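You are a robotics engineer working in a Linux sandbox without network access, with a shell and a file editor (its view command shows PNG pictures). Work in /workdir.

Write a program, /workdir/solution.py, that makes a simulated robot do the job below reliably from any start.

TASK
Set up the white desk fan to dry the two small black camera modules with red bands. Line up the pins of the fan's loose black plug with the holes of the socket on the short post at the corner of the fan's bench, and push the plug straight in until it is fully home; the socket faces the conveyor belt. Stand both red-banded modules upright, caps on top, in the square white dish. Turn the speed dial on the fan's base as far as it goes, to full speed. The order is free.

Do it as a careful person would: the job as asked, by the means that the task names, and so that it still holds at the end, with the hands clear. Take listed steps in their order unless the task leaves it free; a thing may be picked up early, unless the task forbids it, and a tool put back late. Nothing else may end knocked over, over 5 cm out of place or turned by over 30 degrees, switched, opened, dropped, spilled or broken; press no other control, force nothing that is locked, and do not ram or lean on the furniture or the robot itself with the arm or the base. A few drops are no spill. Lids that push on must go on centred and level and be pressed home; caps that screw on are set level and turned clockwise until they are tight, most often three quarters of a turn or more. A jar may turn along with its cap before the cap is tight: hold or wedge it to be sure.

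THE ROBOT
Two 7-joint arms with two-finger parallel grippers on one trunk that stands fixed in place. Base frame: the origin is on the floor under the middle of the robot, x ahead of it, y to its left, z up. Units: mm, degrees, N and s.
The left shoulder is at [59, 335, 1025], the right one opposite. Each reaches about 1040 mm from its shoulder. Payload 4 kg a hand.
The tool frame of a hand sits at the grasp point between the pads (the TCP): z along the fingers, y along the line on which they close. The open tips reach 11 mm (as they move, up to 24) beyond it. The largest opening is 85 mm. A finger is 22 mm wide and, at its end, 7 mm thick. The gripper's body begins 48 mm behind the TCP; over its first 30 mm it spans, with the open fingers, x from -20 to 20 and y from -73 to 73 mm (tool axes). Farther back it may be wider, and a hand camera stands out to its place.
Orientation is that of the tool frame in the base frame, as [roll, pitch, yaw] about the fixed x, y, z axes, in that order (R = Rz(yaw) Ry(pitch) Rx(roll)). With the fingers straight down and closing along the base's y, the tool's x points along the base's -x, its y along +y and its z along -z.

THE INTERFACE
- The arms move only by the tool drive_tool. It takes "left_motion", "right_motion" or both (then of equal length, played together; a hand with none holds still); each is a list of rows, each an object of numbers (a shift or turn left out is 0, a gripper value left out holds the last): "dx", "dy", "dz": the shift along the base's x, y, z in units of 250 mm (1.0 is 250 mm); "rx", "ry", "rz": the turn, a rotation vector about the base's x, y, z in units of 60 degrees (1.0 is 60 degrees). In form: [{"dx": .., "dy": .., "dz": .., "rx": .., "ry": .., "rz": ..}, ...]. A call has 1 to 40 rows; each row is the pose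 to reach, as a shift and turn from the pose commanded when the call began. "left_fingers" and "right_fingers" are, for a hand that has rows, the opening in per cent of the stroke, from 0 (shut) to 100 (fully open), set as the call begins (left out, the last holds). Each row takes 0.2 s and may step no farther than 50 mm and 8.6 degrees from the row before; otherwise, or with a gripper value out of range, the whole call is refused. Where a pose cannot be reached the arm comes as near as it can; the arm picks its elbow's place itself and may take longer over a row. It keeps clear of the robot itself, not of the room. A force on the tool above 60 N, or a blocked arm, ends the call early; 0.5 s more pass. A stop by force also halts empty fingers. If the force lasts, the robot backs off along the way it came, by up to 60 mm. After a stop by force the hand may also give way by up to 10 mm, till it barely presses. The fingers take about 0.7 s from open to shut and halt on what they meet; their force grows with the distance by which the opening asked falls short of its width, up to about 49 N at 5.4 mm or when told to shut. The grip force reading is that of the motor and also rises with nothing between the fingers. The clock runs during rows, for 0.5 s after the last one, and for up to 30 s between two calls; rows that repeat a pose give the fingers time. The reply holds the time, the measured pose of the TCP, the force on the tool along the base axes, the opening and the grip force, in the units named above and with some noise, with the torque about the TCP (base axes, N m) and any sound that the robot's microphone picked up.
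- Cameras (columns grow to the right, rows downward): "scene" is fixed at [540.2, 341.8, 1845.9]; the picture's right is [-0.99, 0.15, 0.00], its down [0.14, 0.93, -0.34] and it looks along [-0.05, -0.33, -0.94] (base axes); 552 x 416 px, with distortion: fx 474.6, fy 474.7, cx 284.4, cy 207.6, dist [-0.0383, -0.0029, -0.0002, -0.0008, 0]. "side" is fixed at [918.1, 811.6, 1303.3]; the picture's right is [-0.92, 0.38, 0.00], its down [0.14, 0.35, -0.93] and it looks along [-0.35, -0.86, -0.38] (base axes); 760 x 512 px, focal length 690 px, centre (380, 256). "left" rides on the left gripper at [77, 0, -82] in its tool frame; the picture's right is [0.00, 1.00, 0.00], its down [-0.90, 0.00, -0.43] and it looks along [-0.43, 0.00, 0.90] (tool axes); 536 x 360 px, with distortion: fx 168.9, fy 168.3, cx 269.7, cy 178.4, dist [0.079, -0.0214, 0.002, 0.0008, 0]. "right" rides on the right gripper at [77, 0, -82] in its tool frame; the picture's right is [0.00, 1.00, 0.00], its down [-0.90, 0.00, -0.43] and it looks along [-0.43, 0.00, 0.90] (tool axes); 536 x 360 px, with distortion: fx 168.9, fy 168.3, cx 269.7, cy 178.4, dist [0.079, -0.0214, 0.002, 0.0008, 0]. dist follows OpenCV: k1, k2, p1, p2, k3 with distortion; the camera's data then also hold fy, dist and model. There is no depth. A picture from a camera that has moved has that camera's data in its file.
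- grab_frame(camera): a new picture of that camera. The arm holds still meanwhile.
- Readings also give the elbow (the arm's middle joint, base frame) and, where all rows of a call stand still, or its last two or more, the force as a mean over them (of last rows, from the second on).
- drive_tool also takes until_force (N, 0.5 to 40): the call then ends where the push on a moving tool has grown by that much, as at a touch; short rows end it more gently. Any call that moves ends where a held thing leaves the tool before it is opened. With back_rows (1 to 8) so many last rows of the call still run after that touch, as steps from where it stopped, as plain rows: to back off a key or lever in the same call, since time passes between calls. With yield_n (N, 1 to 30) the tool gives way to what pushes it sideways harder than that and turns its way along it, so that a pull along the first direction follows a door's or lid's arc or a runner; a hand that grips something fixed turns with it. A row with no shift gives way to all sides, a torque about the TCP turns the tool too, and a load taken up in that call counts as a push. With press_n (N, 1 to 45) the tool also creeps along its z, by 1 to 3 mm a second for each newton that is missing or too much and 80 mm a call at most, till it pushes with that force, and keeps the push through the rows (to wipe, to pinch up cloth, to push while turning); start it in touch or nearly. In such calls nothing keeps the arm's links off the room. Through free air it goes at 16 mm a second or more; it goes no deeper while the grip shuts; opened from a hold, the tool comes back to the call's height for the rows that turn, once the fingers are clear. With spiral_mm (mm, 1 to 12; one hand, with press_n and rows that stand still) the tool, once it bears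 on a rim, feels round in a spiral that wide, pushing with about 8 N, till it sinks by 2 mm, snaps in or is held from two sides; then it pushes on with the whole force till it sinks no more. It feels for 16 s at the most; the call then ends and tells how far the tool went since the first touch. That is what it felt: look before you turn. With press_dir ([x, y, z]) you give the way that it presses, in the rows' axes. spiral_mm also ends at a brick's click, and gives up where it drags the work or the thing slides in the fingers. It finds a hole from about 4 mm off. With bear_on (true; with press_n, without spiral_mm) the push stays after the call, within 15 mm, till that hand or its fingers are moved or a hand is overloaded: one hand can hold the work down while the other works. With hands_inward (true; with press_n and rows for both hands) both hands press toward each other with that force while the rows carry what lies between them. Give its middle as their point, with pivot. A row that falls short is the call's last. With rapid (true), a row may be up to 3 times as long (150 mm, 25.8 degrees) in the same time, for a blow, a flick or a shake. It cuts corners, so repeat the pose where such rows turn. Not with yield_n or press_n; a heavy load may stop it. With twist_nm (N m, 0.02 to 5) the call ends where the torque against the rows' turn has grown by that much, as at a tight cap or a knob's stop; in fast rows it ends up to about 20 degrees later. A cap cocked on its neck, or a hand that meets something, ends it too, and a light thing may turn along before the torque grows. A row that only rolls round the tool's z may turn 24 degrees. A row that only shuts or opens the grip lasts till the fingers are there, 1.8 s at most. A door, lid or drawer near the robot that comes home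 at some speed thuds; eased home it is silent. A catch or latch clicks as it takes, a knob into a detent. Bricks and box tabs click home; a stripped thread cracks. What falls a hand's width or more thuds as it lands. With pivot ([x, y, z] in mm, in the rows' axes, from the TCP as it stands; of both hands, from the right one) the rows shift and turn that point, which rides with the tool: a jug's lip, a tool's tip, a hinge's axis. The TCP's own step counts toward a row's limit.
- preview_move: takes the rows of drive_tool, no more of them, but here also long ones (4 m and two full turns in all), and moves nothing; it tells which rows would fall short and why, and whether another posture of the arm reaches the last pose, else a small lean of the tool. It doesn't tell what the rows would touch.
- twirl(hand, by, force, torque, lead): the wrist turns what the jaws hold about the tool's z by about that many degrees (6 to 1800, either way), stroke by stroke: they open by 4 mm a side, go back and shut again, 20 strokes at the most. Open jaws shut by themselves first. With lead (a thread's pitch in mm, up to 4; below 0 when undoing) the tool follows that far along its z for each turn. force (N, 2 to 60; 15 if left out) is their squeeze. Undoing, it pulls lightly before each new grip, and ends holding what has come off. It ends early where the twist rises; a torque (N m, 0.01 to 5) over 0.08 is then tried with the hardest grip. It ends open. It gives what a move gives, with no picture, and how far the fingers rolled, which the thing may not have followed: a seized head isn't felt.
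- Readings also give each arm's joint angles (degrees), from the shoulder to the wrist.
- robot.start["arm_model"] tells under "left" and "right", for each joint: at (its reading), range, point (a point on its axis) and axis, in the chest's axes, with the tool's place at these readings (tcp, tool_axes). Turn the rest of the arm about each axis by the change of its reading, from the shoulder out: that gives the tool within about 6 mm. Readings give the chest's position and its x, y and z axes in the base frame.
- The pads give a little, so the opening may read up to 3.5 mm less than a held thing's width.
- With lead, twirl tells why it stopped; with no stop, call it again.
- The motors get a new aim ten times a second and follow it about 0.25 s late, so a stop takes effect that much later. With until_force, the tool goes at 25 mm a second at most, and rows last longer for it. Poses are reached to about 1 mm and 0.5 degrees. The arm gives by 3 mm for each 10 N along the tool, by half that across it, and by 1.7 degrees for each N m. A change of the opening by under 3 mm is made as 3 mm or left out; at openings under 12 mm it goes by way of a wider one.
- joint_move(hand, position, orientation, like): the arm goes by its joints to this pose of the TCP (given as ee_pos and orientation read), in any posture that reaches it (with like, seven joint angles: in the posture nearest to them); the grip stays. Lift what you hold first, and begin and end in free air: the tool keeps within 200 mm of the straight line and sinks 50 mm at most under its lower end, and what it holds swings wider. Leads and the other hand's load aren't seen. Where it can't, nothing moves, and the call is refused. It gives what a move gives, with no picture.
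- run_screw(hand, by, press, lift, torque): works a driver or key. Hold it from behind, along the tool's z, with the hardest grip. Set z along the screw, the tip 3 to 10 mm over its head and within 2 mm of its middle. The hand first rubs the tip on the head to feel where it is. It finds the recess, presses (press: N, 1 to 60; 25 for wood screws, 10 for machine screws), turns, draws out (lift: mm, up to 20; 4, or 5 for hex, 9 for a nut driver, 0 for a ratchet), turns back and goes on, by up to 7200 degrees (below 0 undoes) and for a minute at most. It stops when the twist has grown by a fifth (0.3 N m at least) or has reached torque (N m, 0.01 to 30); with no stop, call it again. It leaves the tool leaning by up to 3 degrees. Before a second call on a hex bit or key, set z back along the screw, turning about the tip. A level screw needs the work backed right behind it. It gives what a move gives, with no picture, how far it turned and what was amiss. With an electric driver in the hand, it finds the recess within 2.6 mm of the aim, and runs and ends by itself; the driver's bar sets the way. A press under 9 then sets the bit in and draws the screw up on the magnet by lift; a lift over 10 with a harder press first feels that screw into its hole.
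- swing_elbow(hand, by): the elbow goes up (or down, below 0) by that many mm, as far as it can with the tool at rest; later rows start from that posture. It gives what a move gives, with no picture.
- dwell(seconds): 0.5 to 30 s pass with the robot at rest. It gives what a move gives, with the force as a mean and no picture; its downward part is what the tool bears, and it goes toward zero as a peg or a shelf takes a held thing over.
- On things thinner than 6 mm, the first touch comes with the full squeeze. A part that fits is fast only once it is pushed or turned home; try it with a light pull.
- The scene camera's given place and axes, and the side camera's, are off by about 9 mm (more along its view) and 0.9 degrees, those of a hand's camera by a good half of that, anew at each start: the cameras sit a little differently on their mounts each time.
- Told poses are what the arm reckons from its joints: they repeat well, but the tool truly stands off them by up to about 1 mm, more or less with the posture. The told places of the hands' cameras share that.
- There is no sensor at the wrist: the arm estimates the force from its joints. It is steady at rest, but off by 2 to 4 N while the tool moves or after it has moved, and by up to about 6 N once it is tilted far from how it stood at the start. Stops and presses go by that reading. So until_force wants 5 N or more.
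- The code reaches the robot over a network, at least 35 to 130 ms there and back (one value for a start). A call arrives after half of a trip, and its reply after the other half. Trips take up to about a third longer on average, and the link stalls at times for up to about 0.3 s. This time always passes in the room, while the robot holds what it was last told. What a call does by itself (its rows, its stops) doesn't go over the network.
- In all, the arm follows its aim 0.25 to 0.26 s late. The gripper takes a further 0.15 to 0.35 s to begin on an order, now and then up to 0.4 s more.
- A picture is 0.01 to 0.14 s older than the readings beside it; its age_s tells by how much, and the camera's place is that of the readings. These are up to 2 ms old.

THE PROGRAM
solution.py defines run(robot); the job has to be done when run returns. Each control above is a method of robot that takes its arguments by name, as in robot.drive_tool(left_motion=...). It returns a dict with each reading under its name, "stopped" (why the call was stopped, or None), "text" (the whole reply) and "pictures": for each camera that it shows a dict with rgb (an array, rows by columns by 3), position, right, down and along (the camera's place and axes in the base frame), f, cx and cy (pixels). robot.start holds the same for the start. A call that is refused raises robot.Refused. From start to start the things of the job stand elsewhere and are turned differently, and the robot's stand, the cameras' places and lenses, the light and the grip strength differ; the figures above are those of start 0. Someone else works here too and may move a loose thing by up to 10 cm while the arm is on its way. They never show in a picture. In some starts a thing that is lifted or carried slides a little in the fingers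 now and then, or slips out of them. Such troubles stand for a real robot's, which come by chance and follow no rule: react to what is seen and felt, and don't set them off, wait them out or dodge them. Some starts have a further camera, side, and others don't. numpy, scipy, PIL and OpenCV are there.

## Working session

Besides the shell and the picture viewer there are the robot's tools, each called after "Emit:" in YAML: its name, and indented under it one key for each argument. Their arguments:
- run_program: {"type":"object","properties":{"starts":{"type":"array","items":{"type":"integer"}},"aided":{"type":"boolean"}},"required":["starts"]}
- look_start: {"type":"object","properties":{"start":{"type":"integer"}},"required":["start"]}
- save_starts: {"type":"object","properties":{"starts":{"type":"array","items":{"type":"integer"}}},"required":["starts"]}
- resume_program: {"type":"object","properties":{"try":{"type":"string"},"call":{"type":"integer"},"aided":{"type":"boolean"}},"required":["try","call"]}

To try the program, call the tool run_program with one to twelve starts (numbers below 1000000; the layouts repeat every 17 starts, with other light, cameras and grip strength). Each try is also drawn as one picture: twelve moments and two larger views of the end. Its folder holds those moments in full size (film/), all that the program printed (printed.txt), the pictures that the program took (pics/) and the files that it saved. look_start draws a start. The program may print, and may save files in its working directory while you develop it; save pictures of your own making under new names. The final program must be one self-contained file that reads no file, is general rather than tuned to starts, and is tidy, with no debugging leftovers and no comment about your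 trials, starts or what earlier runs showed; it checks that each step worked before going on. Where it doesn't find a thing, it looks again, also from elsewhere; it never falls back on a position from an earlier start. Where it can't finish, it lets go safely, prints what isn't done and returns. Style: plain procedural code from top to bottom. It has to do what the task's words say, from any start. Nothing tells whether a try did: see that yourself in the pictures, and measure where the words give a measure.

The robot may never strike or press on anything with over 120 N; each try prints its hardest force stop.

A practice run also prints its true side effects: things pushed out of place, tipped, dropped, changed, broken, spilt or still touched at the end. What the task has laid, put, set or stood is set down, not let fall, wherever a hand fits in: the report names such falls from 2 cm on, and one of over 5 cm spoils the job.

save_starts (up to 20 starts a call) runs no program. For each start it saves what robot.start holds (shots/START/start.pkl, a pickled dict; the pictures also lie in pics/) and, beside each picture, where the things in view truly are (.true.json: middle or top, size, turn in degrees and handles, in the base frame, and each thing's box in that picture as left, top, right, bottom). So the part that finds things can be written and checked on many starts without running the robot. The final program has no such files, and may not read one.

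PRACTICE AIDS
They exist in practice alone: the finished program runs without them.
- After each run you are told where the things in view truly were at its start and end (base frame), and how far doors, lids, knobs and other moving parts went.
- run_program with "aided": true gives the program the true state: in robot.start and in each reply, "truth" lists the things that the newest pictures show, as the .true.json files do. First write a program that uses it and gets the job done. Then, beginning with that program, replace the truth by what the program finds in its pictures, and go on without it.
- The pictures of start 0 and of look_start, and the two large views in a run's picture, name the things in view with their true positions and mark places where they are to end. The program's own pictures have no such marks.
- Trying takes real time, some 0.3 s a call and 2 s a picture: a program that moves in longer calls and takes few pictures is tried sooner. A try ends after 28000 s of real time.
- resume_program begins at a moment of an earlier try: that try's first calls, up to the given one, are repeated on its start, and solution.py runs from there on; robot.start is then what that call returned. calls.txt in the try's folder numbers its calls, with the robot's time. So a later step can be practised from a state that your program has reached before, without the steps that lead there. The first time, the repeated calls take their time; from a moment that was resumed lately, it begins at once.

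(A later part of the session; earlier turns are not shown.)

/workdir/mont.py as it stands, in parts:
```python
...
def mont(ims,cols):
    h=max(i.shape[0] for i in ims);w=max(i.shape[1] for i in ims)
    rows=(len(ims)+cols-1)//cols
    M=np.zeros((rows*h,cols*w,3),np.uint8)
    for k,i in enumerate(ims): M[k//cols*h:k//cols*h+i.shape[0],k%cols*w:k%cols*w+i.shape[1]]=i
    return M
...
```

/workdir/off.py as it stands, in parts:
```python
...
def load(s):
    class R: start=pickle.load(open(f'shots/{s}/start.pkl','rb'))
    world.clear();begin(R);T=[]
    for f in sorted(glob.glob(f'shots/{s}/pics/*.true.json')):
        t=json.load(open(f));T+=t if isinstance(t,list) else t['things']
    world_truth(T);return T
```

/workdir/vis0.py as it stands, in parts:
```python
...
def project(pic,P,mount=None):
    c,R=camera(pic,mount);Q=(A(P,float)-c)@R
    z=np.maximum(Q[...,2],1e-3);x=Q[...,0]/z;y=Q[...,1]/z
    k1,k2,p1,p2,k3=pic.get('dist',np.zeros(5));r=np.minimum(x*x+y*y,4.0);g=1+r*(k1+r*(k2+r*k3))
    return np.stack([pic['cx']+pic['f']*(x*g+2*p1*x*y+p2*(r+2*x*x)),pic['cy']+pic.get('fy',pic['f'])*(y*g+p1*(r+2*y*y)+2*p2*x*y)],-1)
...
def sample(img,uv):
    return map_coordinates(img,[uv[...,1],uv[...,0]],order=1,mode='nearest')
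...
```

```bash
cd /workdir && for f in vis0.py t1.py vis1.py t5.py t6.py t10.py mont.py zoom.py e_dial1.py e_dish.py; do echo "#### $f"; cat $f; done
```

```text
#### vis0.py
from lib0 import *
from scipy.ndimage import map_coordinates
def camera(pic,mount=None):
    R=np.column_stack([pic['right'],pic['down'],pic['along']]); U,_,V=np.linalg.svd(R);R=U@V; c=A(pic['position'],float)
    if mount is not None: c=c+R@mount[:3];R=R@rotv(np.radians(mount[3:6]))
    return c,R
def project(pic,P,mount=None):
    c,R=camera(pic,mount);Q=(A(P,float)-c)@R
    z=np.maximum(Q[...,2],1e-3);x=Q[...,0]/z;y=Q[...,1]/z
    k1,k2,p1,p2,k3=pic.get('dist',np.zeros(5));r=np.minimum(x*x+y*y,4.0);g=1+r*(k1+r*(k2+r*k3))
    return np.stack([pic['cx']+pic['f']*(x*g+2*p1*x*y+p2*(r+2*x*x)),pic['cy']+pic.get('fy',pic['f'])*(y*g+p1*(r+2*y*y)+2*p2*x*y)],-1)
def rays(pic,uv,mount=None):
    c,R=camera(pic,mount)
    K=A([[pic['f'],0,pic['cx']],[0,pic.get('fy',pic['f']),pic['cy']],[0,0,1]])
    n=cv2.undistortPointsIter(A(uv,float).reshape(-1,1,2),K,A(pic.get('dist',np.zeros(5)),float),None,None,(3,30,1e-8)).reshape(-1,2)
    d=np.c_[n,np.ones(len(n))]@R.T
    return c,d/np.linalg.norm(d,axis=1,keepdims=True)
def sample(img,uv):
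    return map_coordinates(img,[uv[...,1],uv[...,0]],order=1,mode='nearest')
def dots(pic):
    g=pic['rgb'].astype(np.float32).mean(2);g=cv2.GaussianBlur(g,(0,0),0.6)
    bg=cv2.morphologyEx(g,cv2.MORPH_CLOSE,cv2.getStructuringElement(cv2.MORPH_ELLIPSE,(13,13)))
    d=(bg-g)/np.maximum(bg,60)
    n,lab,st,cen=cv2.connectedComponentsWithStats((d>0.3).astype(np.uint8))
    out=[]
    for i in range(1,n):
        x,y,w,h,a=st[i]
        if a>120 or x<5 or y<5 or x+w>g.shape[1]-5 or y+h>g.shape[0]-5: continue
        sl=np.s_[y-2:y+h+2,x-2:x+w+2];W=np.clip(d[sl]-0.12,0,None);yy,xx=np.mgrid[sl]
        out.append([(W*xx).sum()/W.sum(),(W*yy).sum()/W.sum(),a])
    return A(out)
#### t1.py
from vis0 import *
LL=pickle.load(open('runs/002_start0/log.pkl','rb'))
L={t:r['pictures'][c] for t,c,r in LL}
def holes(x,sp=9.5):
    a=np.radians(x[3]);e=A([-np.sin(a),np.cos(a),0]);return A([x[:3]-sp*e,x[:3]+sp*e])
def ring(x,r,n=48):
    a=np.radians(x[3]);e=A([-np.sin(a),np.cos(a),0]);t=np.arange(n)*2*np.pi/n
    return x[:3]+np.multiply.outer(r,np.outer(np.cos(t),e)+np.outer(np.sin(t),[0,0,1]))
x0=A([395,42,845,45.]);obs=[]
for t in 'a c d f i j k l'.split():
    D=dots(L[t]);uv=project(L[t],holes(x0))
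    best=min(((np.linalg.norm(D[i,:2]+D[j,:2]-uv.sum(0))/2+5*np.linalg.norm(D[j,:2]-D[i,:2]-uv[1]+uv[0]),i,j) for i in range(len(D)) for j in range(len(D)) if i!=j))
    obs.append((L[t],D[list(best[1:]),:2]));print(t,np.round(obs[-1][1]-uv,1).ravel(),D[best[1],2])
def res(v,R=None):
    r=[(project(p,holes(v[:4],v[10]),v[4:10])-o).ravel()/0.3 for p,o in obs]
    if R:
        for (p,o),(uv) in zip(obs,R):
            c,d=rays(p,uv,v[4:10]);a=np.radians(v[3]);n=A([np.cos(a),np.sin(a),0])
            P=c+d*((v[:3]-c)@n/(d@n))[:,None];r.append((np.linalg.norm(P-v[:3],axis=1)-v[11])/1.0)
    return np.concatenate(r+[v[4:7]/4,v[7:10]/0.5,[(v[11]-26)/5]])
s=least_squares(res,np.r_[x0,np.zeros(6),9.5,26]);np.set_printoptions(precision=2,suppress=True,linewidth=170)
print(s.x,np.sqrt(np.diag(np.linalg.inv(s.jac.T@s.jac))));print(s.fun*0.3)
v=s.x;R=[]
for p,o in obs:
    g=p['rgb'].astype(float).mean(2);rr=np.arange(21,31,0.1);uv=project(p,ring(v[:4],rr),v[4:10]);I=sample(cv2.GaussianBlur(g,(0,0),0.5),uv)
    k=np.argmin(I[15:-15]-(I[:-30]+I[30:])/2,0)+15;R.append(uv[k,np.arange(48)]);print(np.median(rr[k]),rr[k].std())
s=least_squares(res,v,args=(R,),loss='soft_l1');print(s.x,np.sqrt(np.diag(np.linalg.inv(s.jac.T@s.jac))));print(s.fun[:32]*0.3)
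for t,c,r in LL: 
    if c=='left':print(t,r['pictures'][c]['age_s'],end=' ')
#### vis1.py
from vis0 import *
from mont import mont
np.set_printoptions(precision=2,suppress=True,linewidth=170)
def maps(pic,gain):
    raw=pic['rgb'].astype(np.float32);I=(raw/gain).astype(np.float32)
    d=cv2.GaussianBlur(I[...,1]-I[...,0],(0,0),0.5)
    b=np.maximum(cv2.dilate(cv2.GaussianBlur(d,(0,0),1),np.ones((7,7))),14)
    return I,np.clip(1.5-2*d/b,0,1)
def cover(polys,G,soft):
    sd=np.full(len(G),-1e3)
    for uv in polys:
        h=cv2.convexHull(uv.astype(np.float32),returnPoints=False)[:,0];v=uv[h];e=np.roll(v,-1,0)-v
        n=np.c_[-e[:,1],e[:,0]]/np.maximum(np.hypot(*e.T),1e-9)[:,None]
        sd=np.maximum(sd,(G@n.T-(v*n).sum(1)).min(1))
    return np.clip(0.5+sd/soft,0,1)
def disc(r,z,n=24):
    t=np.arange(n)*2*np.pi/n;return np.c_[r*np.cos(t),r*np.sin(t),np.full(n,z)]
SPH=A([[np.cos(e)*np.cos(a),np.cos(e)*np.sin(a),np.sin(e)] for e in np.radians([0,22.5,45,67.5,90]) for a in np.radians([0,30,60,90])])
def rbox(h,r):
    return np.vstack([(A(h)-r+r*SPH)*[i,j,k] for i in(-1,1) for j in(-1,1) for k in(-1,1)])
def fit(shape,x0,views,M,pad=8,extra=None,softs=(5,1.5)):
    x=A(x0,float)
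    for soft in softs:
        D=[]
        for pic,mask in views:
            uv=project(pic,np.vstack(shape(x)),M);lo=np.maximum(uv.min(0)-pad,0).astype(int);hi=np.minimum(uv.max(0)+pad,mask.shape[::-1]).astype(int)
            m=cv2.GaussianBlur(mask.astype(np.float32),(0,0),soft/4) if soft>2 else mask
            yy,xx=np.mgrid[lo[1]:hi[1],lo[0]:hi[0]];D.append((pic,np.c_[xx.ravel(),yy.ravel()],m[yy,xx].ravel()))
        f=lambda x:np.concatenate([cover([project(p,P,M) for P in shape(x)],G,soft)-m for p,G,m in D]+([extra(x)] if extra else []))
        s=least_squares(lambda d:f(x+d),np.zeros(len(x)),jac=lambda d:np.column_stack([(f(x+d+0.05*e)-f(x+d-0.05*e))/0.1 for e in np.eye(len(x))]),max_nfev=40,xtol=1e-4,ftol=1e-5);x=x+s.x
    return x,s.cost
def overlay(pic,parts,M,w=90,size=300,gamma=0.6):
    c=project(pic,np.vstack(parts).mean(0),M);x,y=int(c[0]-w//2),int(c[1]-w//2);s=size/w
    P=cv2.copyMakeBorder(pic['rgb'],w*2,w*2,w*2,w*2,0)[y+2*w:y+3*w,x+2*w:x+3*w,::-1]
    i=(255*(cv2.resize(P,(size,size),interpolation=cv2.INTER_CUBIC)/255.)**gamma).astype(np.uint8)
    for C in parts:
        uv=(project(pic,C,M)-[x,y]+0.5)*s-0.5
        cv2.polylines(i,[np.round(cv2.convexHull(uv.astype(np.float32))*16).astype(np.int32)],True,(0,0,255),1,cv2.LINE_AA,4)
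    return i
#### t5.py
from vis0 import *
from mont import mont
def balance(pic):
    I=pic['rgb'].astype(np.float32).reshape(-1,3);mx=I.max(1);mn=I.min(1)
    ok=(mx<245)&(mn>0.75*mx)&(I[:,0]>0.88*I[:,1]);v=I[ok];v=v[v[:,1]>np.percentile(v[:,1],85)]
    return np.median(v/v[:,1:2],0)
ims=[]
LL=pickle.load(open('runs/004_start0/log.pkl','rb'))
L={t:r['pictures'][c] for t,c,r in LL}
P=[L['p1'],L['d0'],L['k1']]
for s in range(17):
    p=pickle.load(open(f'shots/{s}/start.pkl','rb'))['pictures']['left']
    T={t['name']:t for t in json.load(open(f'shots/{s}/pics/000_left.true.json'))['things']} if (json:=__import__('json')) else 0
    so=A(T['socket']['centre']);I=cv2.GaussianBlur(p['rgb'].astype(np.float32),(0,0),1)
    g=lambda P:np.round([sample(I[...,c],project(p,A([P])))[0] for c in range(3)]).astype(int)
    print(s,balance(p).round(2),'base',g(so+[200,-130,-65]),'bench',g(so+[130,-60,-85]),'plug',g(T['desk fan plug']['centre']) if 'desk fan plug' in T else '')
    if s in(2,7,8):P.append(p)
for p in P:
    I=p['rgb']/balance(p);d=I[...,1]-I[...,0]
    ims.append(cv2.applyColorMap(np.clip((d+10)*3.5,0,255).astype(np.uint8),cv2.COLORMAP_TURBO))
cv2.imwrite('v/c.png',mont(ims,3))
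#### t6.py
from vis1 import *
L={t:r['pictures'][c] for t,c,r in pickle.load(open('runs/004_start0/log.pkl','rb'))}
L.update({t:r['pictures'][c] for t,c,r in pickle.load(open('runs/002_start0/log.pkl','rb'))})
M=A([-0.45,0.69,5.8,-0.45,0.52,-0.56]);gain=A([1.03,1,.94])
def plug(x):
    R=Rot.from_euler('ZXY',x[3:6],degrees=True).as_matrix();w,l,h,r,pl,py,br,bl,bz=x[6:]
    pin=np.vstack([disc(2,0,8),disc(2,-h-pl+1,8),[[0,0,-h-pl]]])
    boss=np.vstack([disc(br,0,12),disc(br,-l-bl,12)])[:,[0,2,1]]+[0,0,bz]
    return [P@R.T+x[:3] for P in[rbox([w,l,h],r),pin+[9.5,py,0],pin+[-9.5,py,0],boss]]
V=[(L[t],maps(L[t],gain)[1]) for t in ['p0','p1','p2','p3','p4','p5','g','h']]
x,c=fit(plug,[519,122,789,-83,24,0,18,20,12,4,19,0,5,12,0],V,M,extra=lambda x:[(x[13]-12)*3]);print('plug',x,c)
ims=[overlay(p,plug(x),M) for p,m in V[:6]]
def mod(x):
    r1,h1,r2,h2,r3,h3=x[2:];return [np.vstack([disc(r,a),disc(r,b)])+[x[0],x[1],760] for r,a,b in[(r1,0,h1),(r2,0,h2),(r3,0,h3)]]
V=[(L[t],maps(L[t],gain)[1]) for t in ['p1','g','f','e','i','m0']]
for m in([672,177],[580,226]):
  W=[v for v in V if (lambda u:15<u[0]<520 and 15<u[1]<240 or 230<u[0]<310 and 15<u[1]<305)(project(v[0],m+[770],M))]
  x,c=fit(mod,m+[12.5,7,12,19,9,22],W,M,extra=lambda x:(x[2:]-[12.5,7,12,19,9,22])*0.5);print('mod',x,c,len(W))
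  ims+=[overlay(p,mod(x),M,50) for p,m in W[:2]]
def dial(x):
    R=rotv([0,0,np.radians(x[2])]);r1,r2,h,bl,bw,bh,z0=x[3:]
    return [P@R.T+[x[0],x[1],0] for P in [np.vstack([disc(r1,z0),disc(r2,h)]),rbox([bl,bw,8],1)+[0,0,bh-8]]]
V=[]
for t in['k0','k1','k2','m','l']:
    I,a=maps(L[t],gain);g=I[...,1];w=cv2.dilate(cv2.GaussianBlur(g,(0,0),1),np.ones((15,15)))
    V.append((L[t],a*np.clip((0.8-g/w)/0.25+0.5,0,1)))
x,c=fit(dial,[704.6,-97.8,20,15.5,15,812,16,3.5,823,796],V,M);print('dial',x,c)
ims+=[overlay(p,dial(x),M,70,gamma=1) for p,m in V[1:4]]
def dish(x):
    R=rotv([0,0,np.radians(x[2])]);w,w0,h,r=x[3:]
    q=lambda w,z:np.vstack([(A([w-r,w-r,0])+disc(r,z,24)[:7])*[i,j,1] for i in(-1,1) for j in(-1,1)])
    return [np.vstack([q(w0,760),q(w,h)])@R.T+[x[0],x[1],0]]
V=[(L[t],maps(L[t],gain)[1]) for t in ['d0','d1','l']]
x,c=fit(dish,[857,65,74,60,60,795,5],V,M);print('dish',x,c)
ims+=[overlay(p,dish(x),M,160,gamma=1) for p,m in V]
def base(x): return [np.vstack([disc(x[2],760+x[4],48),disc(x[2],760+x[3],48)])+[x[0],x[1],0]]
V=[(L[t],maps(L[t],gain)[1]*(L[t]['rgb'][...,1]>120)) for t in ['d','l','i','p1']]
x,c=fit(base,[639,-122,108,12,2],V,M,extra=lambda x:[(x[4]-2)*10]);print('base',x,c)
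ims+=[overlay(p,base(x),M,200,gamma=1) for p,m in V[:2]]
cv2.imwrite('v/c.png',mont(ims,6))
#### t10.py
exec(open('off.py').read())
def module_grasp(foot,az,pitch,h):
    R=tool_axes(az,pitch);return foot+h*UP-R@[-11,0,24.2],R
def arm_clear(P,R,solids):
    W=P-WRIST_TO_TCP*R[:,2];v=state['shoulder']-W;d=np.linalg.norm(v,axis=1,keepdims=True)
    balls=np.stack([W+R[:,2]*k for k in(0,60,120)]+[W+v/d*k for k in(50,100,150)],1)
    return (d[:,0]<WRIST_REACH)&(np.min([distance_to(s,balls).min(1) for s in solids],0)>62)
def options(dish,h,m,op=33):
    D=turn(dish[2]*UP);g=np.arange(-40,41,4.);grid=np.array([(x,y,0) for x in g for y in g]);rad=azimuth_of(on_bench(dish)-state['shoulder']);C=[];fan=fan_solids()[:8]
    for pitch in range(70,24,-5):
        for az in rad+np.array([-30,-24,-18,-12,-6,0,8,16]):
            o,R=module_grasp(DISH_FLOOR*UP,az,pitch,h);H=(hand_points(op)@R.T+o)@D;H=H[H[:,2]<40+m]
            r=np.sqrt(m*m-np.maximum(H[:,2:]-40,0)**2)
            ok=np.all((grid[:,:2]+(H[:,:2]+r).max(0)<DISH_INNER)&(grid[:,:2]+(H[:,:2]-r).min(0)>-DISH_INNER),1)
            if not ok.any():continue
            S=on_bench(dish)+grid[ok]@D.T
            S=S[arm_clear(S+o,R,fan)]
            if len(S):C.append((pitch,az-rad,S,H[H[:,2]<25+m]@D.T))
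    return C
def plan(dish,h,m):
    C=options(dish,h,m)
    if not C:return None
    U=np.unique(np.vstack([c[2] for c in C]),axis=0)
    U=U[cv2.convexHull(U[:,:2].astype(np.float32),returnPoints=False)[:,0]]
    for p,az,S,H in C:
        rel=S[:,None]-U
        g=np.minimum(distance_to(drum([0,0,14],np.eye(3),13,11),rel[:,:,None]+H).min(2),np.linalg.norm(rel,axis=2)-26)
        if g.max()>m:return p,round(az)
    return 'one'
for s in range(17):
    load(s);d=world['dish'];v=d[:2]-state['shoulder'][:2];D=np.linalg.norm(v)
    print(s,round(D),round(wrap(d[2]-azimuth_of(v),90)),end=' ')
    for h in(4,9,14,24):
        for m in(10,7,4,0):
            if m==0 or isinstance(r:=plan(d,h,m),tuple):break
        print('h',h,'m',m,r,end=' | ')
    print()
    if s in(6,7,10,13):
      for da in(0,-25):
        for k in(40,70,100):
            print('      drag',da,k,end=' ');dd=d-np.r_[heading(azimuth_of(v)+da)[:2]*k,0]
            for h in(4,9,14):
                for m in(10,7,4,0):
                    if m==0 or isinstance(r:=plan(dd,h,m),tuple):break
                print('h',h,'m',m,r,end=' | ')
            print()
#### mont.py
import pickle,cv2,numpy as np,sys
def mont(ims,cols):
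    h=max(i.shape[0] for i in ims);w=max(i.shape[1] for i in ims)
    rows=(len(ims)+cols-1)//cols
    M=np.zeros((rows*h,cols*w,3),np.uint8)
    for k,i in enumerate(ims): M[k//cols*h:k//cols*h+i.shape[0],k%cols*w:k%cols*w+i.shape[1]]=i
    return M
if __name__=='__main__':
  for cam in ['scene','side','left']:
    for a,b in[(0,9),(9,17)]:
        ims=[]
        for s in range(a,b):
            d=pickle.load(open(f'shots/{s}/start.pkl','rb'))
            if cam in d['pictures']:
                i=d['pictures'][cam]['rgb'][:,:,::-1].copy();cv2.putText(i,str(s),(5,25),0,0.8,(0,255,255),2);ims.append(i)
        cv2.imwrite(f'v/{cam}_{a}.png',mont(ims,3))
#### zoom.py
import pickle,sys,cv2,numpy as np
from mont import mont
def zoom(img,c,w,size=400,gamma=1):
    x,y=int(c[0]-w//2),int(c[1]-w//2)
    P=cv2.copyMakeBorder(img,w,w,w,w,0)
    i=P[y+w:y+2*w,x+w:x+2*w,::-1]
    i=cv2.resize(i,(size,size),interpolation=cv2.INTER_CUBIC)
    return (255*(i/255.)**gamma).astype(np.uint8)
if __name__=='__main__':
    L={t:r['pictures'][c] for t,c,r in pickle.load(open('runs/002_start0/log.pkl','rb'))}
    ims=[zoom(L['k']['rgb'],(268,182),160),zoom(L['f']['rgb'],(450,175),200),zoom(L['m']['rgb'],(268,172),70),zoom(L['g']['rgb'],(280,183),80,gamma=.6),zoom(L['g']['rgb'],(132,218),50,gamma=.6),zoom(L['e2']['rgb'],(270,230),130,gamma=.6)]
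    cv2.imwrite('v/c.png',mont(ims,3))
#### e_dial1.py
def run(robot):
    begin(robot);world0()
    drive([(np.array([260,-380,1200.]),tool_pose('right')[1])],hand='right',step=45)
    def pinch(phi):
        R=tool_axes(20+phi+180,6,0)
        return on_bench(world['dial'],55)-R[:,2]*16,R
    sol=obstacles(skip=('dial',))
    way=[shifted(backed(pinch(85),130),20*UP),backed(pinch(85),40),pinch(85),pinch(60)]
    q=posture_for(way,sol,5);print(q,way_gap(way,42,sol),way_gap(way[2:],42,sol))
    del world['plug']
    travel(q);brief('above');snap('a')
    def look(tag):
        r=snap(tag,'side');print('   ',truth(r,'desk fan speed dial'),truth(r,'desk fan'))
    drive(way[1:3],opening=44,step=10,rest=2);brief('at');snap('b');look('bs')
    for k in range(6):
        set_fingers(28);brief('shut')
        for phi in(80,75,70,65,60):
            s=drive([pinch(phi)],rest=2,twist_nm=0.6);brief('turn %d'%phi)
            if s:break
        look('t%d'%k)
        set_fingers(42);look('o%d'%k)
        drive([pinch(phi) for phi in (68,76,85)],rest=1);brief('back')
        if s:break
    snap('c')
    drive([backed(pinch(85),60)]);snap('d');look('e')
#### e_dish.py
def module_grasp(foot,az,pitch,h):
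    R=tool_axes(az,pitch);return foot+h*UP-R@[-11,0,24.2],R
def run(robot):
    begin(robot);T=robot.start['truth'];world_truth(T if isinstance(T,list) else T['things'])
    drive([(np.array([260,-380,1200.]),tool_pose('right')[1])],hand='right',step=45)
    def look(tag,*names):
        r=snap(tag,'scene');print('   ',[{k:v for k,v in t.items() if k in('centre','top','yaw','tilt')} for n in names for t in truth(r,n)])
    # hook the dish
    d=world['dish'];rad=azimuth_of(on_bench(d)-state['shoulder'])
    az=rad+wrap(d[2]-rad,45);corner=abs(wrap(az-d[2],90))>20
    wall=58.5*1.414-9 if corner else 58.5
    pitch=38;R=tool_axes(-33,pitch)
    low=on_bench(d,29)-heading(az)*(wall-11/np.tan(np.radians(pitch))-8)
    hook=(low-R@[-11,0,24.2],R)
    print(az,corner,np.linalg.norm(backed(hook,WRIST_TO_TCP)[0]-state['shoulder']),hand_gap(hook,0,dish_solids(d)))
    pull=shifted(hook,-heading(az)*85)
    way=[shifted(backed(hook,50),30*UP),backed(hook,40),hook,pull]
    q=posture_for(way,obstacles());print(q)
    set_fingers(0);travel(q);snap('a')
    drive(way[1:3],step=10,rest=2);brief('hook');snap('b');snap('bs','side')
    for k in(20,40,60,85):
        drive([shifted(hook,-heading(az)*k)],step=6,rest=1,loaded=True);brief('pull');look('p%d'%k,'weighing dish')
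    snap('c')
    drive([shifted(pull,heading(az)*6),shifted(pull,heading(az)*6+40*UP)],step=8);look('p','weighing dish')
    # push back
    R=tool_axes(-30,30);out=63.5*1.414-22 if corner else 63.5
    tipc=on_bench(d,22)-heading(az)*(out+78+15)
    push=(tipc-R@[11,0,tip_reach(36)],R)
    drive([shifted(push,60*UP),push],opening=36,step=15);brief('push');snap('d')
    for k in(30,60,93):
        drive([shifted(push,heading(az)*k)],step=6,rest=1,loaded=True);brief('push');look('q%d'%k,'weighing dish')
    snap('e')
    drive([shifted(push,60*UP)])
    # cap grip
    m=world['modules'][0][0];g=module_grasp(on_bench(m),-20,40,15)
    way=[backed(g,50),g]
    q=posture_for(way,obstacles());travel(q)
    drive([g],opening=45,step=10,rest=2);snap('f');set_fingers(23);brief('shut');snap('g')
    drive([shifted(g,15*UP)],step=8,rest=2);brief('lift');look('h','round cap','red-banded reject module');snap('i');snap('is','side')
    drive([shifted(g,-8*UP)],step=3,until_force=6);brief('down');look('j','round cap','red-banded reject module')
    set_fingers(36);drive([backed(g,40)]);look('k','round cap','red-banded reject module')
```

View /workdir/start0/pics/000_scene.png

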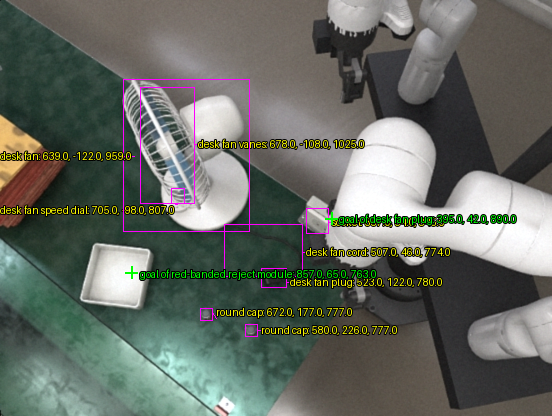

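View /workdir/start0/pics/000_side.png

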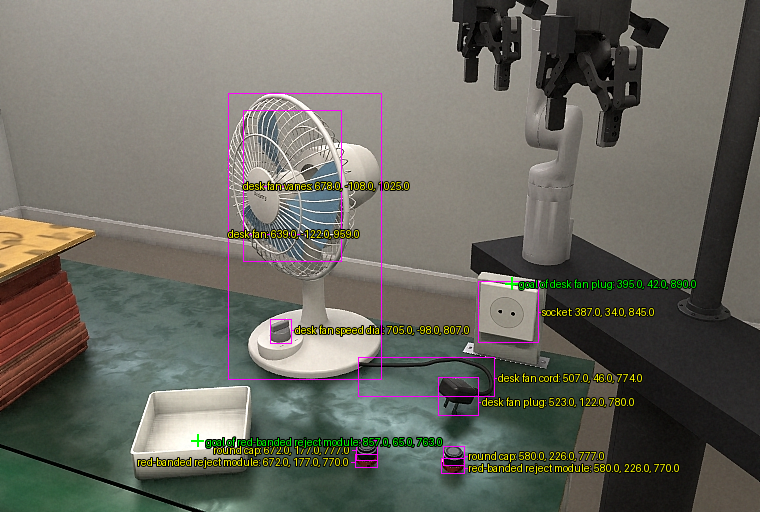

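```bash
cd /workdir && cat > m1.py <<'E'
import pickle,cv2,numpy as np,sys
from mont import mont
S=[17,19,21,23,24,27,29,30,32]
L={s:pickle.load(open(f'runs/012_start{s}/log.pkl','rb')) for s in S}
def show(sel,cols,scale=1):
    ims=[]
    for s,i in sel:
        t,p,r,T=L[s][1][i];im=p['rgb'][:,:,::-1].copy();cv2.putText(im,f'{s} {i} {t}',(5,20),0,0.6,(0,255,255),1);ims.append(cv2.resize(im,None,fx=scale,fy=scale,interpolation=cv2.INTER_AREA))
    cv2.imwrite('v/c.png',mont(ims,cols))
if __name__=='__main__':
    for s in S: print(s,len(L[s][1]),list(L[s][0]['pictures']))
    show([(s,i) for s in (17,24,29,30) for i in (0,1,2)],3)
E
python m1.py
```

```text
17 18 ['scene', 'right', 'left', 'side']
19 18 ['scene', 'right', 'left', 'side']
21 18 ['scene', 'right', 'left', 'side']
23 18 ['scene', 'right', 'left', 'side']
24 18 ['scene', 'right', 'left', 'side']
27 18 ['scene', 'right', 'left', 'side']
29 18 ['scene', 'right', 'left', 'side']
30 18 ['scene', 'right', 'left', 'side']
32 18 ['scene', 'right', 'left', 'side']
```

View /workdir/v/c.png

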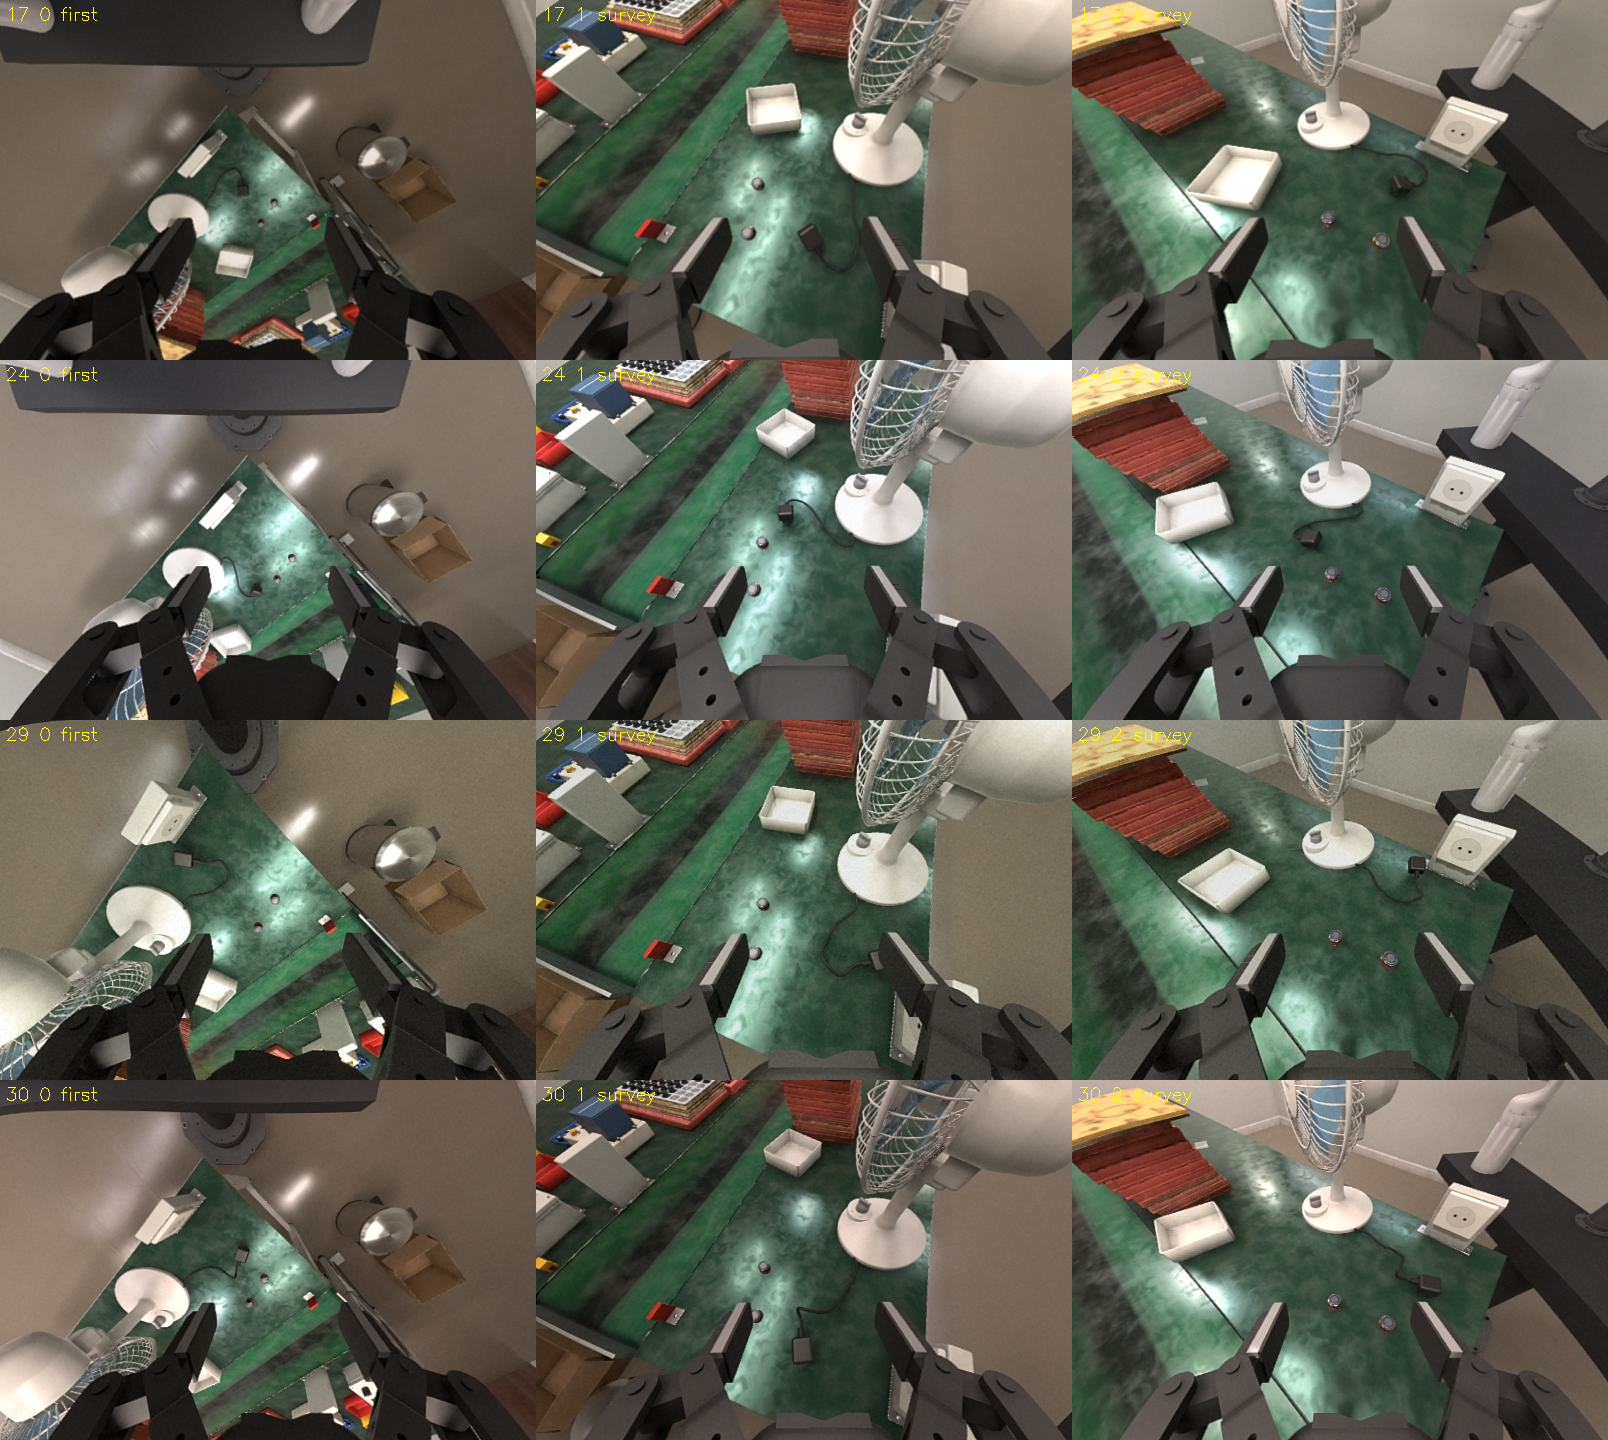

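```bash
cd /workdir && python -c "
from m1 import *
show([(24,i) for i in range(3,18)],3)"
```

```text
(no output)
```

View /workdir/v/c.png

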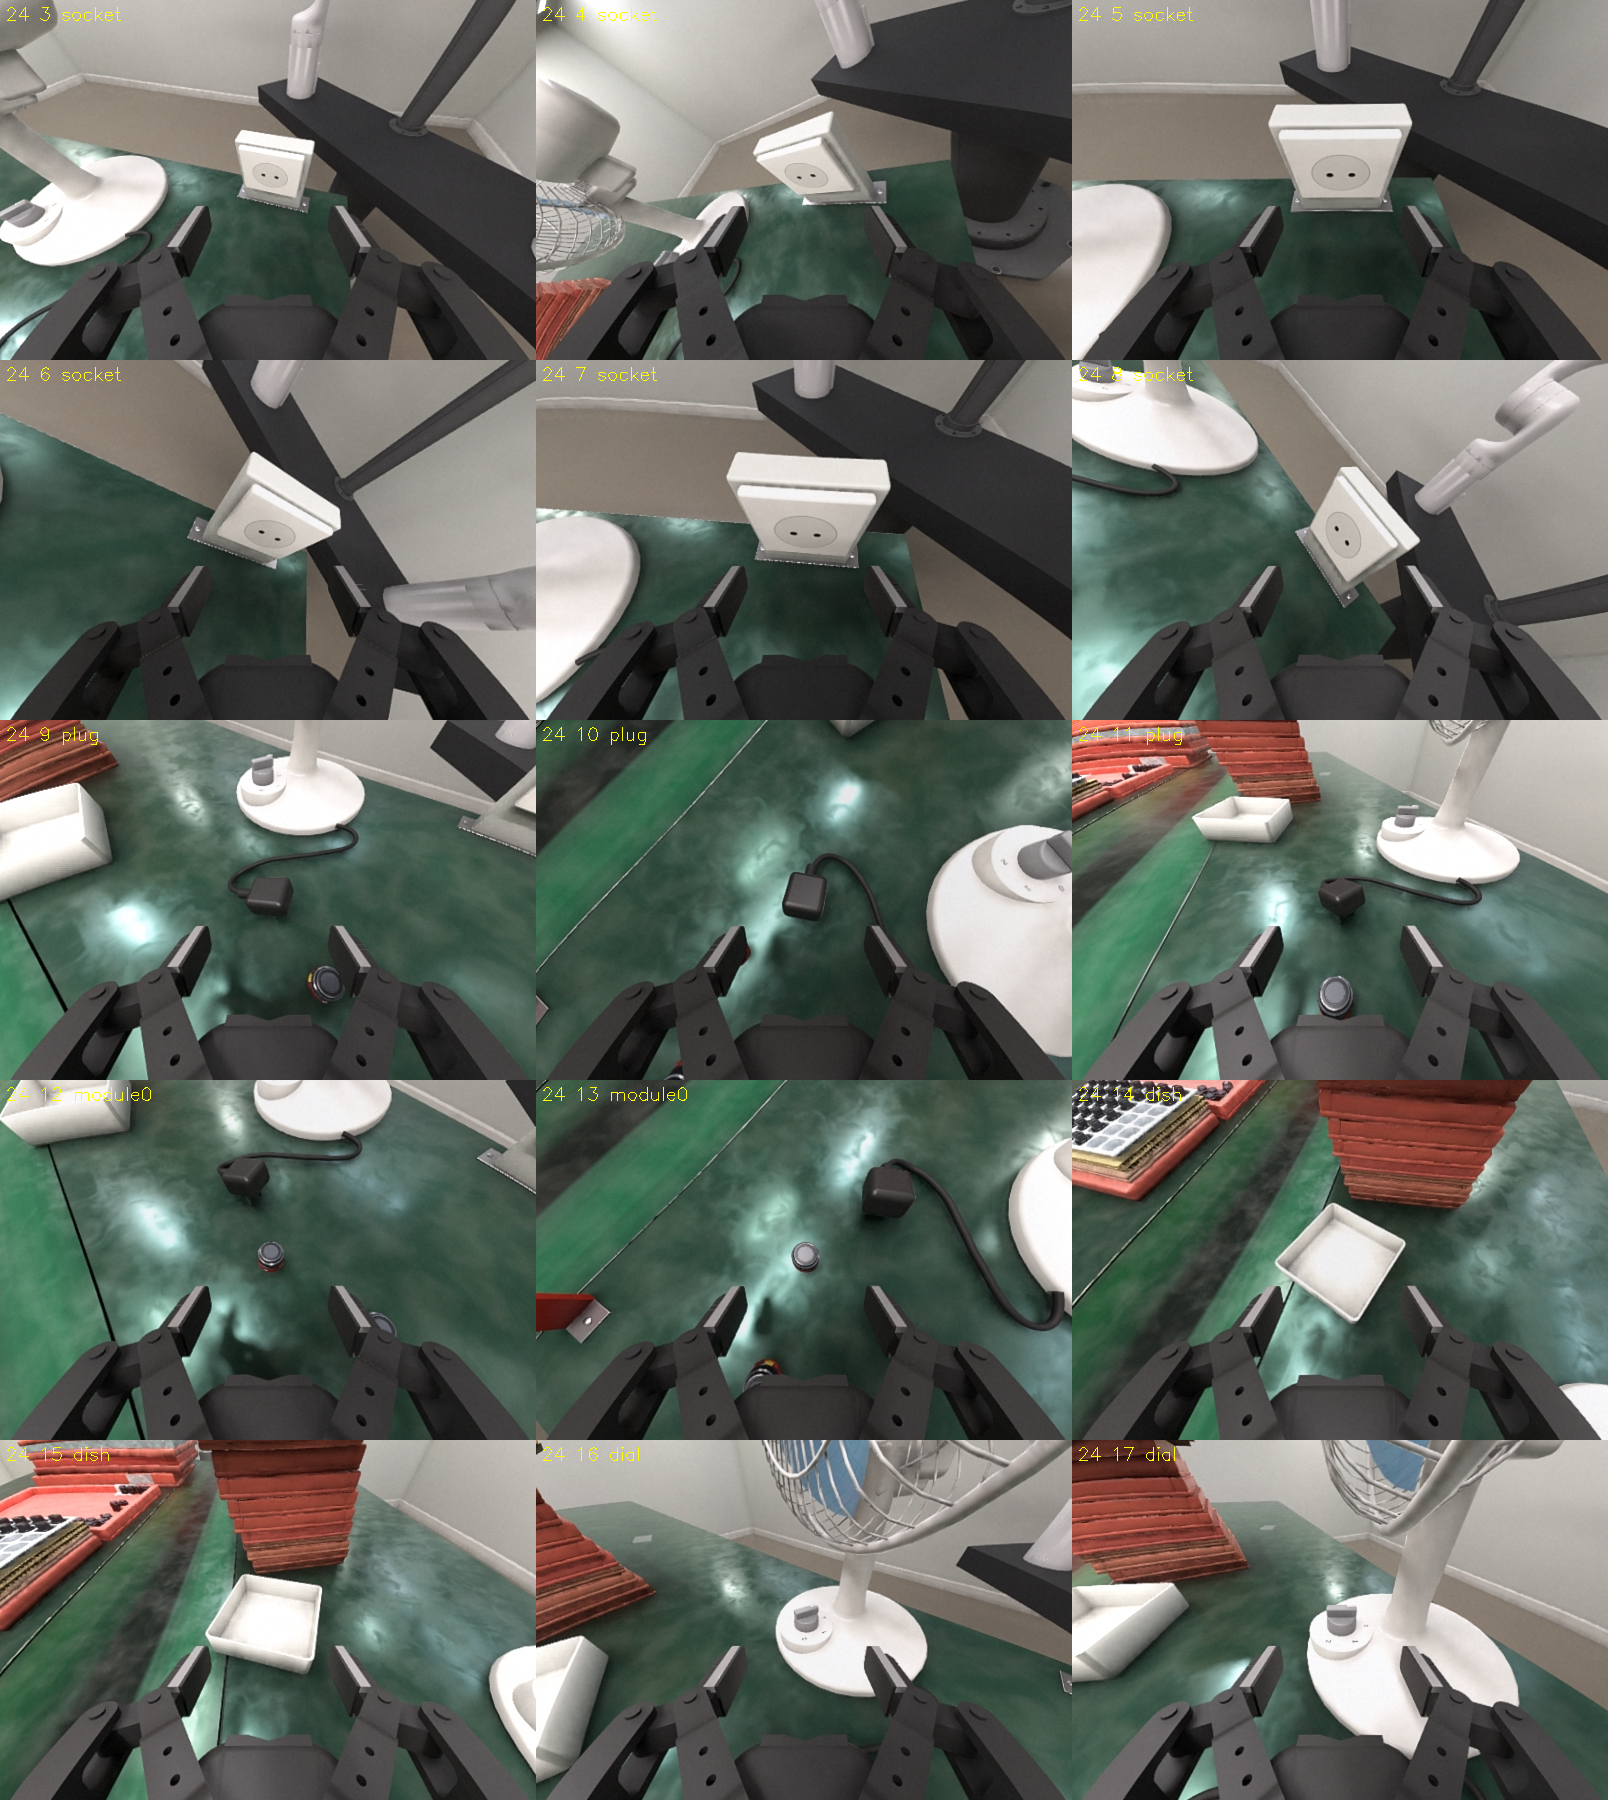

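```bash
cd /workdir && cat > m2.py <<'E'
from m1 import *
from vis0 import project,sample
def balance(pic):
    I=pic['rgb'].astype(np.float32).reshape(-1,3);mx=I.max(1);mn=I.min(1)
    ok=(mx<245)&(mn>0.75*mx)&(I[:,0]>0.88*I[:,1]);v=I[ok];v=v[v[:,1]>np.percentile(v[:,1],85)]
    return np.median(v/v[:,1:2],0)
for s in S:
    st,LOG=L[s];T=st['truth'];T=T if isinstance(T,list) else T['things']
    so=np.array([t for t in T if t['name']=='socket'][0]['centre'])
    print(s,'age',[p['age_s'] for _,p,_,_ in LOG[:4]],np.round(LOG[0][1]['dist'],3),LOG[0][1]['f'])
    for i in (0,1,2,3,5,9,14,16):
        p=LOG[i][1];I=cv2.GaussianBlur(p['rgb'].astype(np.float32),(0,0),1)
        def g(P):
            uv=project(p,np.array([P]))
            return np.round([sample(I[...,c],uv)[0] for c in range(3)]).astype(int) if 0<uv[0,0]<535 and 0<uv[0,1]<300 else '-'
        if s in(17,21,27,29): print('  ',i,LOG[i][0],balance(p).round(2),'base',g(so+[230,-80,-68]),'plate',g(so+[9,9,33]),'p99',np.percentile(p['rgb'].min(2),[90,97,99]),'mean',p['rgb'].mean().round())
print([ {k:v for k,v in t.items() if k!='box'} for t in LOG[2][3]] if isinstance(LOG[2][3],list) else LOG[2][3])
E
python m2.py
```

```text
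17 age [0.023, 0.047, 0.026, 0.033] [ 0.079 -0.021  0.002  0.001  0.   ] 168.9
   0 first [1.07 1.   0.93] base [236 225 215] plate [44 57 44] p99 [ 98. 149. 192.] mean 72.0
   1 survey [1.06 1.   0.93] base [254 247 232] plate [70 65 61] p99 [150. 196. 234.] mean 94.0
   2 survey [1.06 1.   0.92] base [255 248 232] plate [218 205 187] p99 [150. 203. 244.] mean 96.0
   3 socket [1.06 1.   0.92] base [255 250 236] plate [220 206 188] p99 [152. 221. 253.] mean 96.0
   5 socket [1.06 1.   0.92] base - plate [197 184 169] p99 [148. 195. 210.] mean 87.0
   9 plug [1.06 1.   0.93] base [232 218 205] plate - p99 [149. 203. 222.] mean 79.0
   14 dish [1.06 1.   0.94] base - plate - p99 [197. 230. 237.] mean 93.0
   16 dial [1.06 1.   0.94] base [226 213 200] plate - p99 [144. 201. 218.] mean 91.0
19 age [0.081, 0.079, 0.063, 0.071] [ 0.079 -0.021  0.002  0.001  0.   ] 168.9
21 age [0.045, 0.041, 0.052, 0.027] [ 0.079 -0.021  0.002  0.001  0.   ] 168.9
   0 first [1.02 1.   0.95] base [253 253 252] plate [ 82 100  87] p99 [144.   226.23 250.  ] mean 100.0
   1 survey [1.01 1.   0.96] base [254 254 254] plate [73 71 70] p99 [173. 233. 250.] mean 106.0
   2 survey [1.   1.   0.96] base [253 253 253] plate [254 254 252] p99 [191. 251. 255.] mean 123.0
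   3 socket [1.01 1.   0.96] base [253 254 254] plate [242 240 229] p99 [184. 251. 255.] mean 116.0
   5 socket [1.01 1.   0.96] base - plate [238 235 226] p99 [201. 249. 255.] mean 111.0
   9 plug [1.01 1.   0.95] base [255 254 255] plate - p99 [189. 253. 255.] mean 108.0
   14 dish [0.99 1.   0.96] base - plate - p99 [197. 254. 255.] mean 108.0
   16 dial [1.01 1.   0.97] base [68 67 64] plate - p99 [189. 238. 246.] mean 103.0
23 age [0.052, 0.023, 0.037, 0.042] [ 0.079 -0.021  0.002  0.001  0.   ] 168.9
24 age [0.125, 0.111, 0.128, 0.099] [ 0.079 -0.021  0.002  0.001  0.   ] 168.9
27 age [0.026, 0.017, 0.027, 0.037] [ 0.079 -0.021  0.002  0.001  0.   ] 168.9
   0 first [0.98 1.   0.98] base [228 232 233] plate [165 168 163] p99 [118. 189. 225.] mean 78.0
   1 survey [0.98 1.   0.98] base [238 242 243] plate [61 61 62] p99 [145. 200. 230.] mean 91.0
   2 survey [0.98 1.   0.99] base [226 229 227] plate [181 183 177] p99 [143. 181. 218.] mean 87.0
   3 socket [0.98 1.   0.98] base [230 235 233] plate [182 185 179] p99 [152.   214.23 240.  ] mean 91.0
   5 socket [0.98 1.   0.98] base - plate [179 181 176] p99 [160. 208. 227.] mean 90.0
   9 plug [0.98 1.   0.99] base [214 218 217] plate - p99 [148. 206. 223.] mean 80.0
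   14 dish [0.98 1.   1.  ] base - plate - p99 [139. 222. 235.] mean 83.0
   16 dial [0.98 1.   1.  ] base [138 140 141] plate - p99 [171. 224. 233.] mean 96.0
29 age [0.022, 0.045, 0.043, 0.046] [ 0.079 -0.021  0.002  0.001  0.   ] 168.9
   0 first [1.02 1.   0.91] base [250 251 247] plate [206 201 181] p99 [132. 206. 244.] mean 95.0
   1 survey [1.01 1.   0.93] base [231 234 231] plate - p99 [149. 201. 222.] mean 92.0
   2 survey [1.01 1.   0.93] base [230 232 227] plate [195 189 172] p99 [138. 189. 220.] mean 89.0
   3 socket [1.01 1.   0.93] base [233 234 229] plate [210 205 187] p99 [147. 219. 231.] mean 95.0
   5 socket [1.02 1.   0.93] base - plate [207 202 184] p99 [175. 217. 230.] mean 96.0
   9 plug [1.   1.   0.94] base [237 237 230] plate [213 207 188] p99 [201. 235. 240.] mean 111.0
   14 dish [1.01 1.   0.94] base - plate - p99 [169. 242. 248.] mean 93.0
   16 dial [1.01 1.   0.94] base [137 132 125] plate - p99 [179. 231. 240.] mean 100.0
30 age [0.018, 0.032, 0.029, 0.028] [ 0.079 -0.021  0.002  0.001  0.   ] 168.9
32 age [0.031, 0.026, 0.023, 0.047] [ 0.079 -0.021  0.002  0.001  0.   ] 168.9
[{'name': 'desk fan plug', 'centre': [465.0, 22.0, 781.0], 'size': [36.0, 40.0, 43.0], 'yaw': -76.0, 'tilt': 1, 'foot_top_z': [760.0, 803.0]}, {'name': 'socket', 'centre': [423.0, -72.0, 845.0], 'size': [84.0, 84.0, 22.0], 'yaw': 135.0, 'tilt': 90, 'foot_top_z': [803.0, 887.0]}, {'name': 'red-banded reject module', 'centre': [707.0, 71.0, 770.0], 'size': [25.0, 25.0, 20.0], 'yaw': 135.0, 'tilt': 0, 'foot_top_z': [760.0, 780.0]}, {'name': 'weighing dish', 'top': [829.0, 52.0, 763.0], 'size': [118.0, 118.0], 'yaw': -36.0}, {'name': 'red-banded reject module', 'centre': [615.0, 120.0, 770.0], 'size': [25.0, 25.0, 20.0], 'yaw': 135.0, 'tilt': 0, 'foot_top_z': [760.0, 780.0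]}, {'name': 'desk fan speed dial', 'centre': [740.0, -204.0, 807.0], 'handles': [[740.0, -204.0, 806.0]], 'moves': 'turns', 'axis': [0.0, 0.0, -1.0], 'pivot': [740.0, -204.0, 796.0], 'now': 0.0, 'shut_open': [0.0, 120.0]}, {'name': 'round cap', 'centre': [615.0, 120.0, 777.0], 'size': [24.0, 24.0, 11.0], 'yaw': 135.0, 'tilt': 0, 'foot_top_z': [771.0, 782.0]}, {'name': 'round cap', 'centre': [707.0, 71.0, 777.0], 'size': [24.0, 24.0, 11.0], 'yaw': 135.0, 'tilt': 0, 'foot_top_z': [771.0, 782.0]}, {'name': 'weighing dish', 'centre': [829.0, 52.0, 780.0], 'size': [130.0, 130.0, 40.0], 'yaw': -36.0, 'tilt': 0, 'foot_top_z': [760.0, 800.0]}, {'name': 'desk fan cord', 'centre': [525.0, -63.0, 780.0], 'corners': [[427.0, 8.0, 792.0], [643.0, -127.0, 771.0], [643.0, -127.0, 771.0], [429.0, 15.0, 791.0]], 'top_z': 792.0}, {'name': 'desk fan vanes', 'centre': [713.0, -214.0, 1025.0], 'moves': 'turns', 'axis': [-0.94, -0.34, 0.0], 'pivot': [688.0, -223.0, 1025.0], 'now': -0.0, 'shut_open': [0.0, 180.0]}, {'name': 'desk fan', 'centre': [674.0, -228.0, 959.0], 'size': [268.0, 220.0, 399.0], 'yaw': 110.0, 'tilt': 0, 'foot_top_z': [760.0, 1159.0], 'handles': [[679.0, -226.0, 897.0]]}]
```

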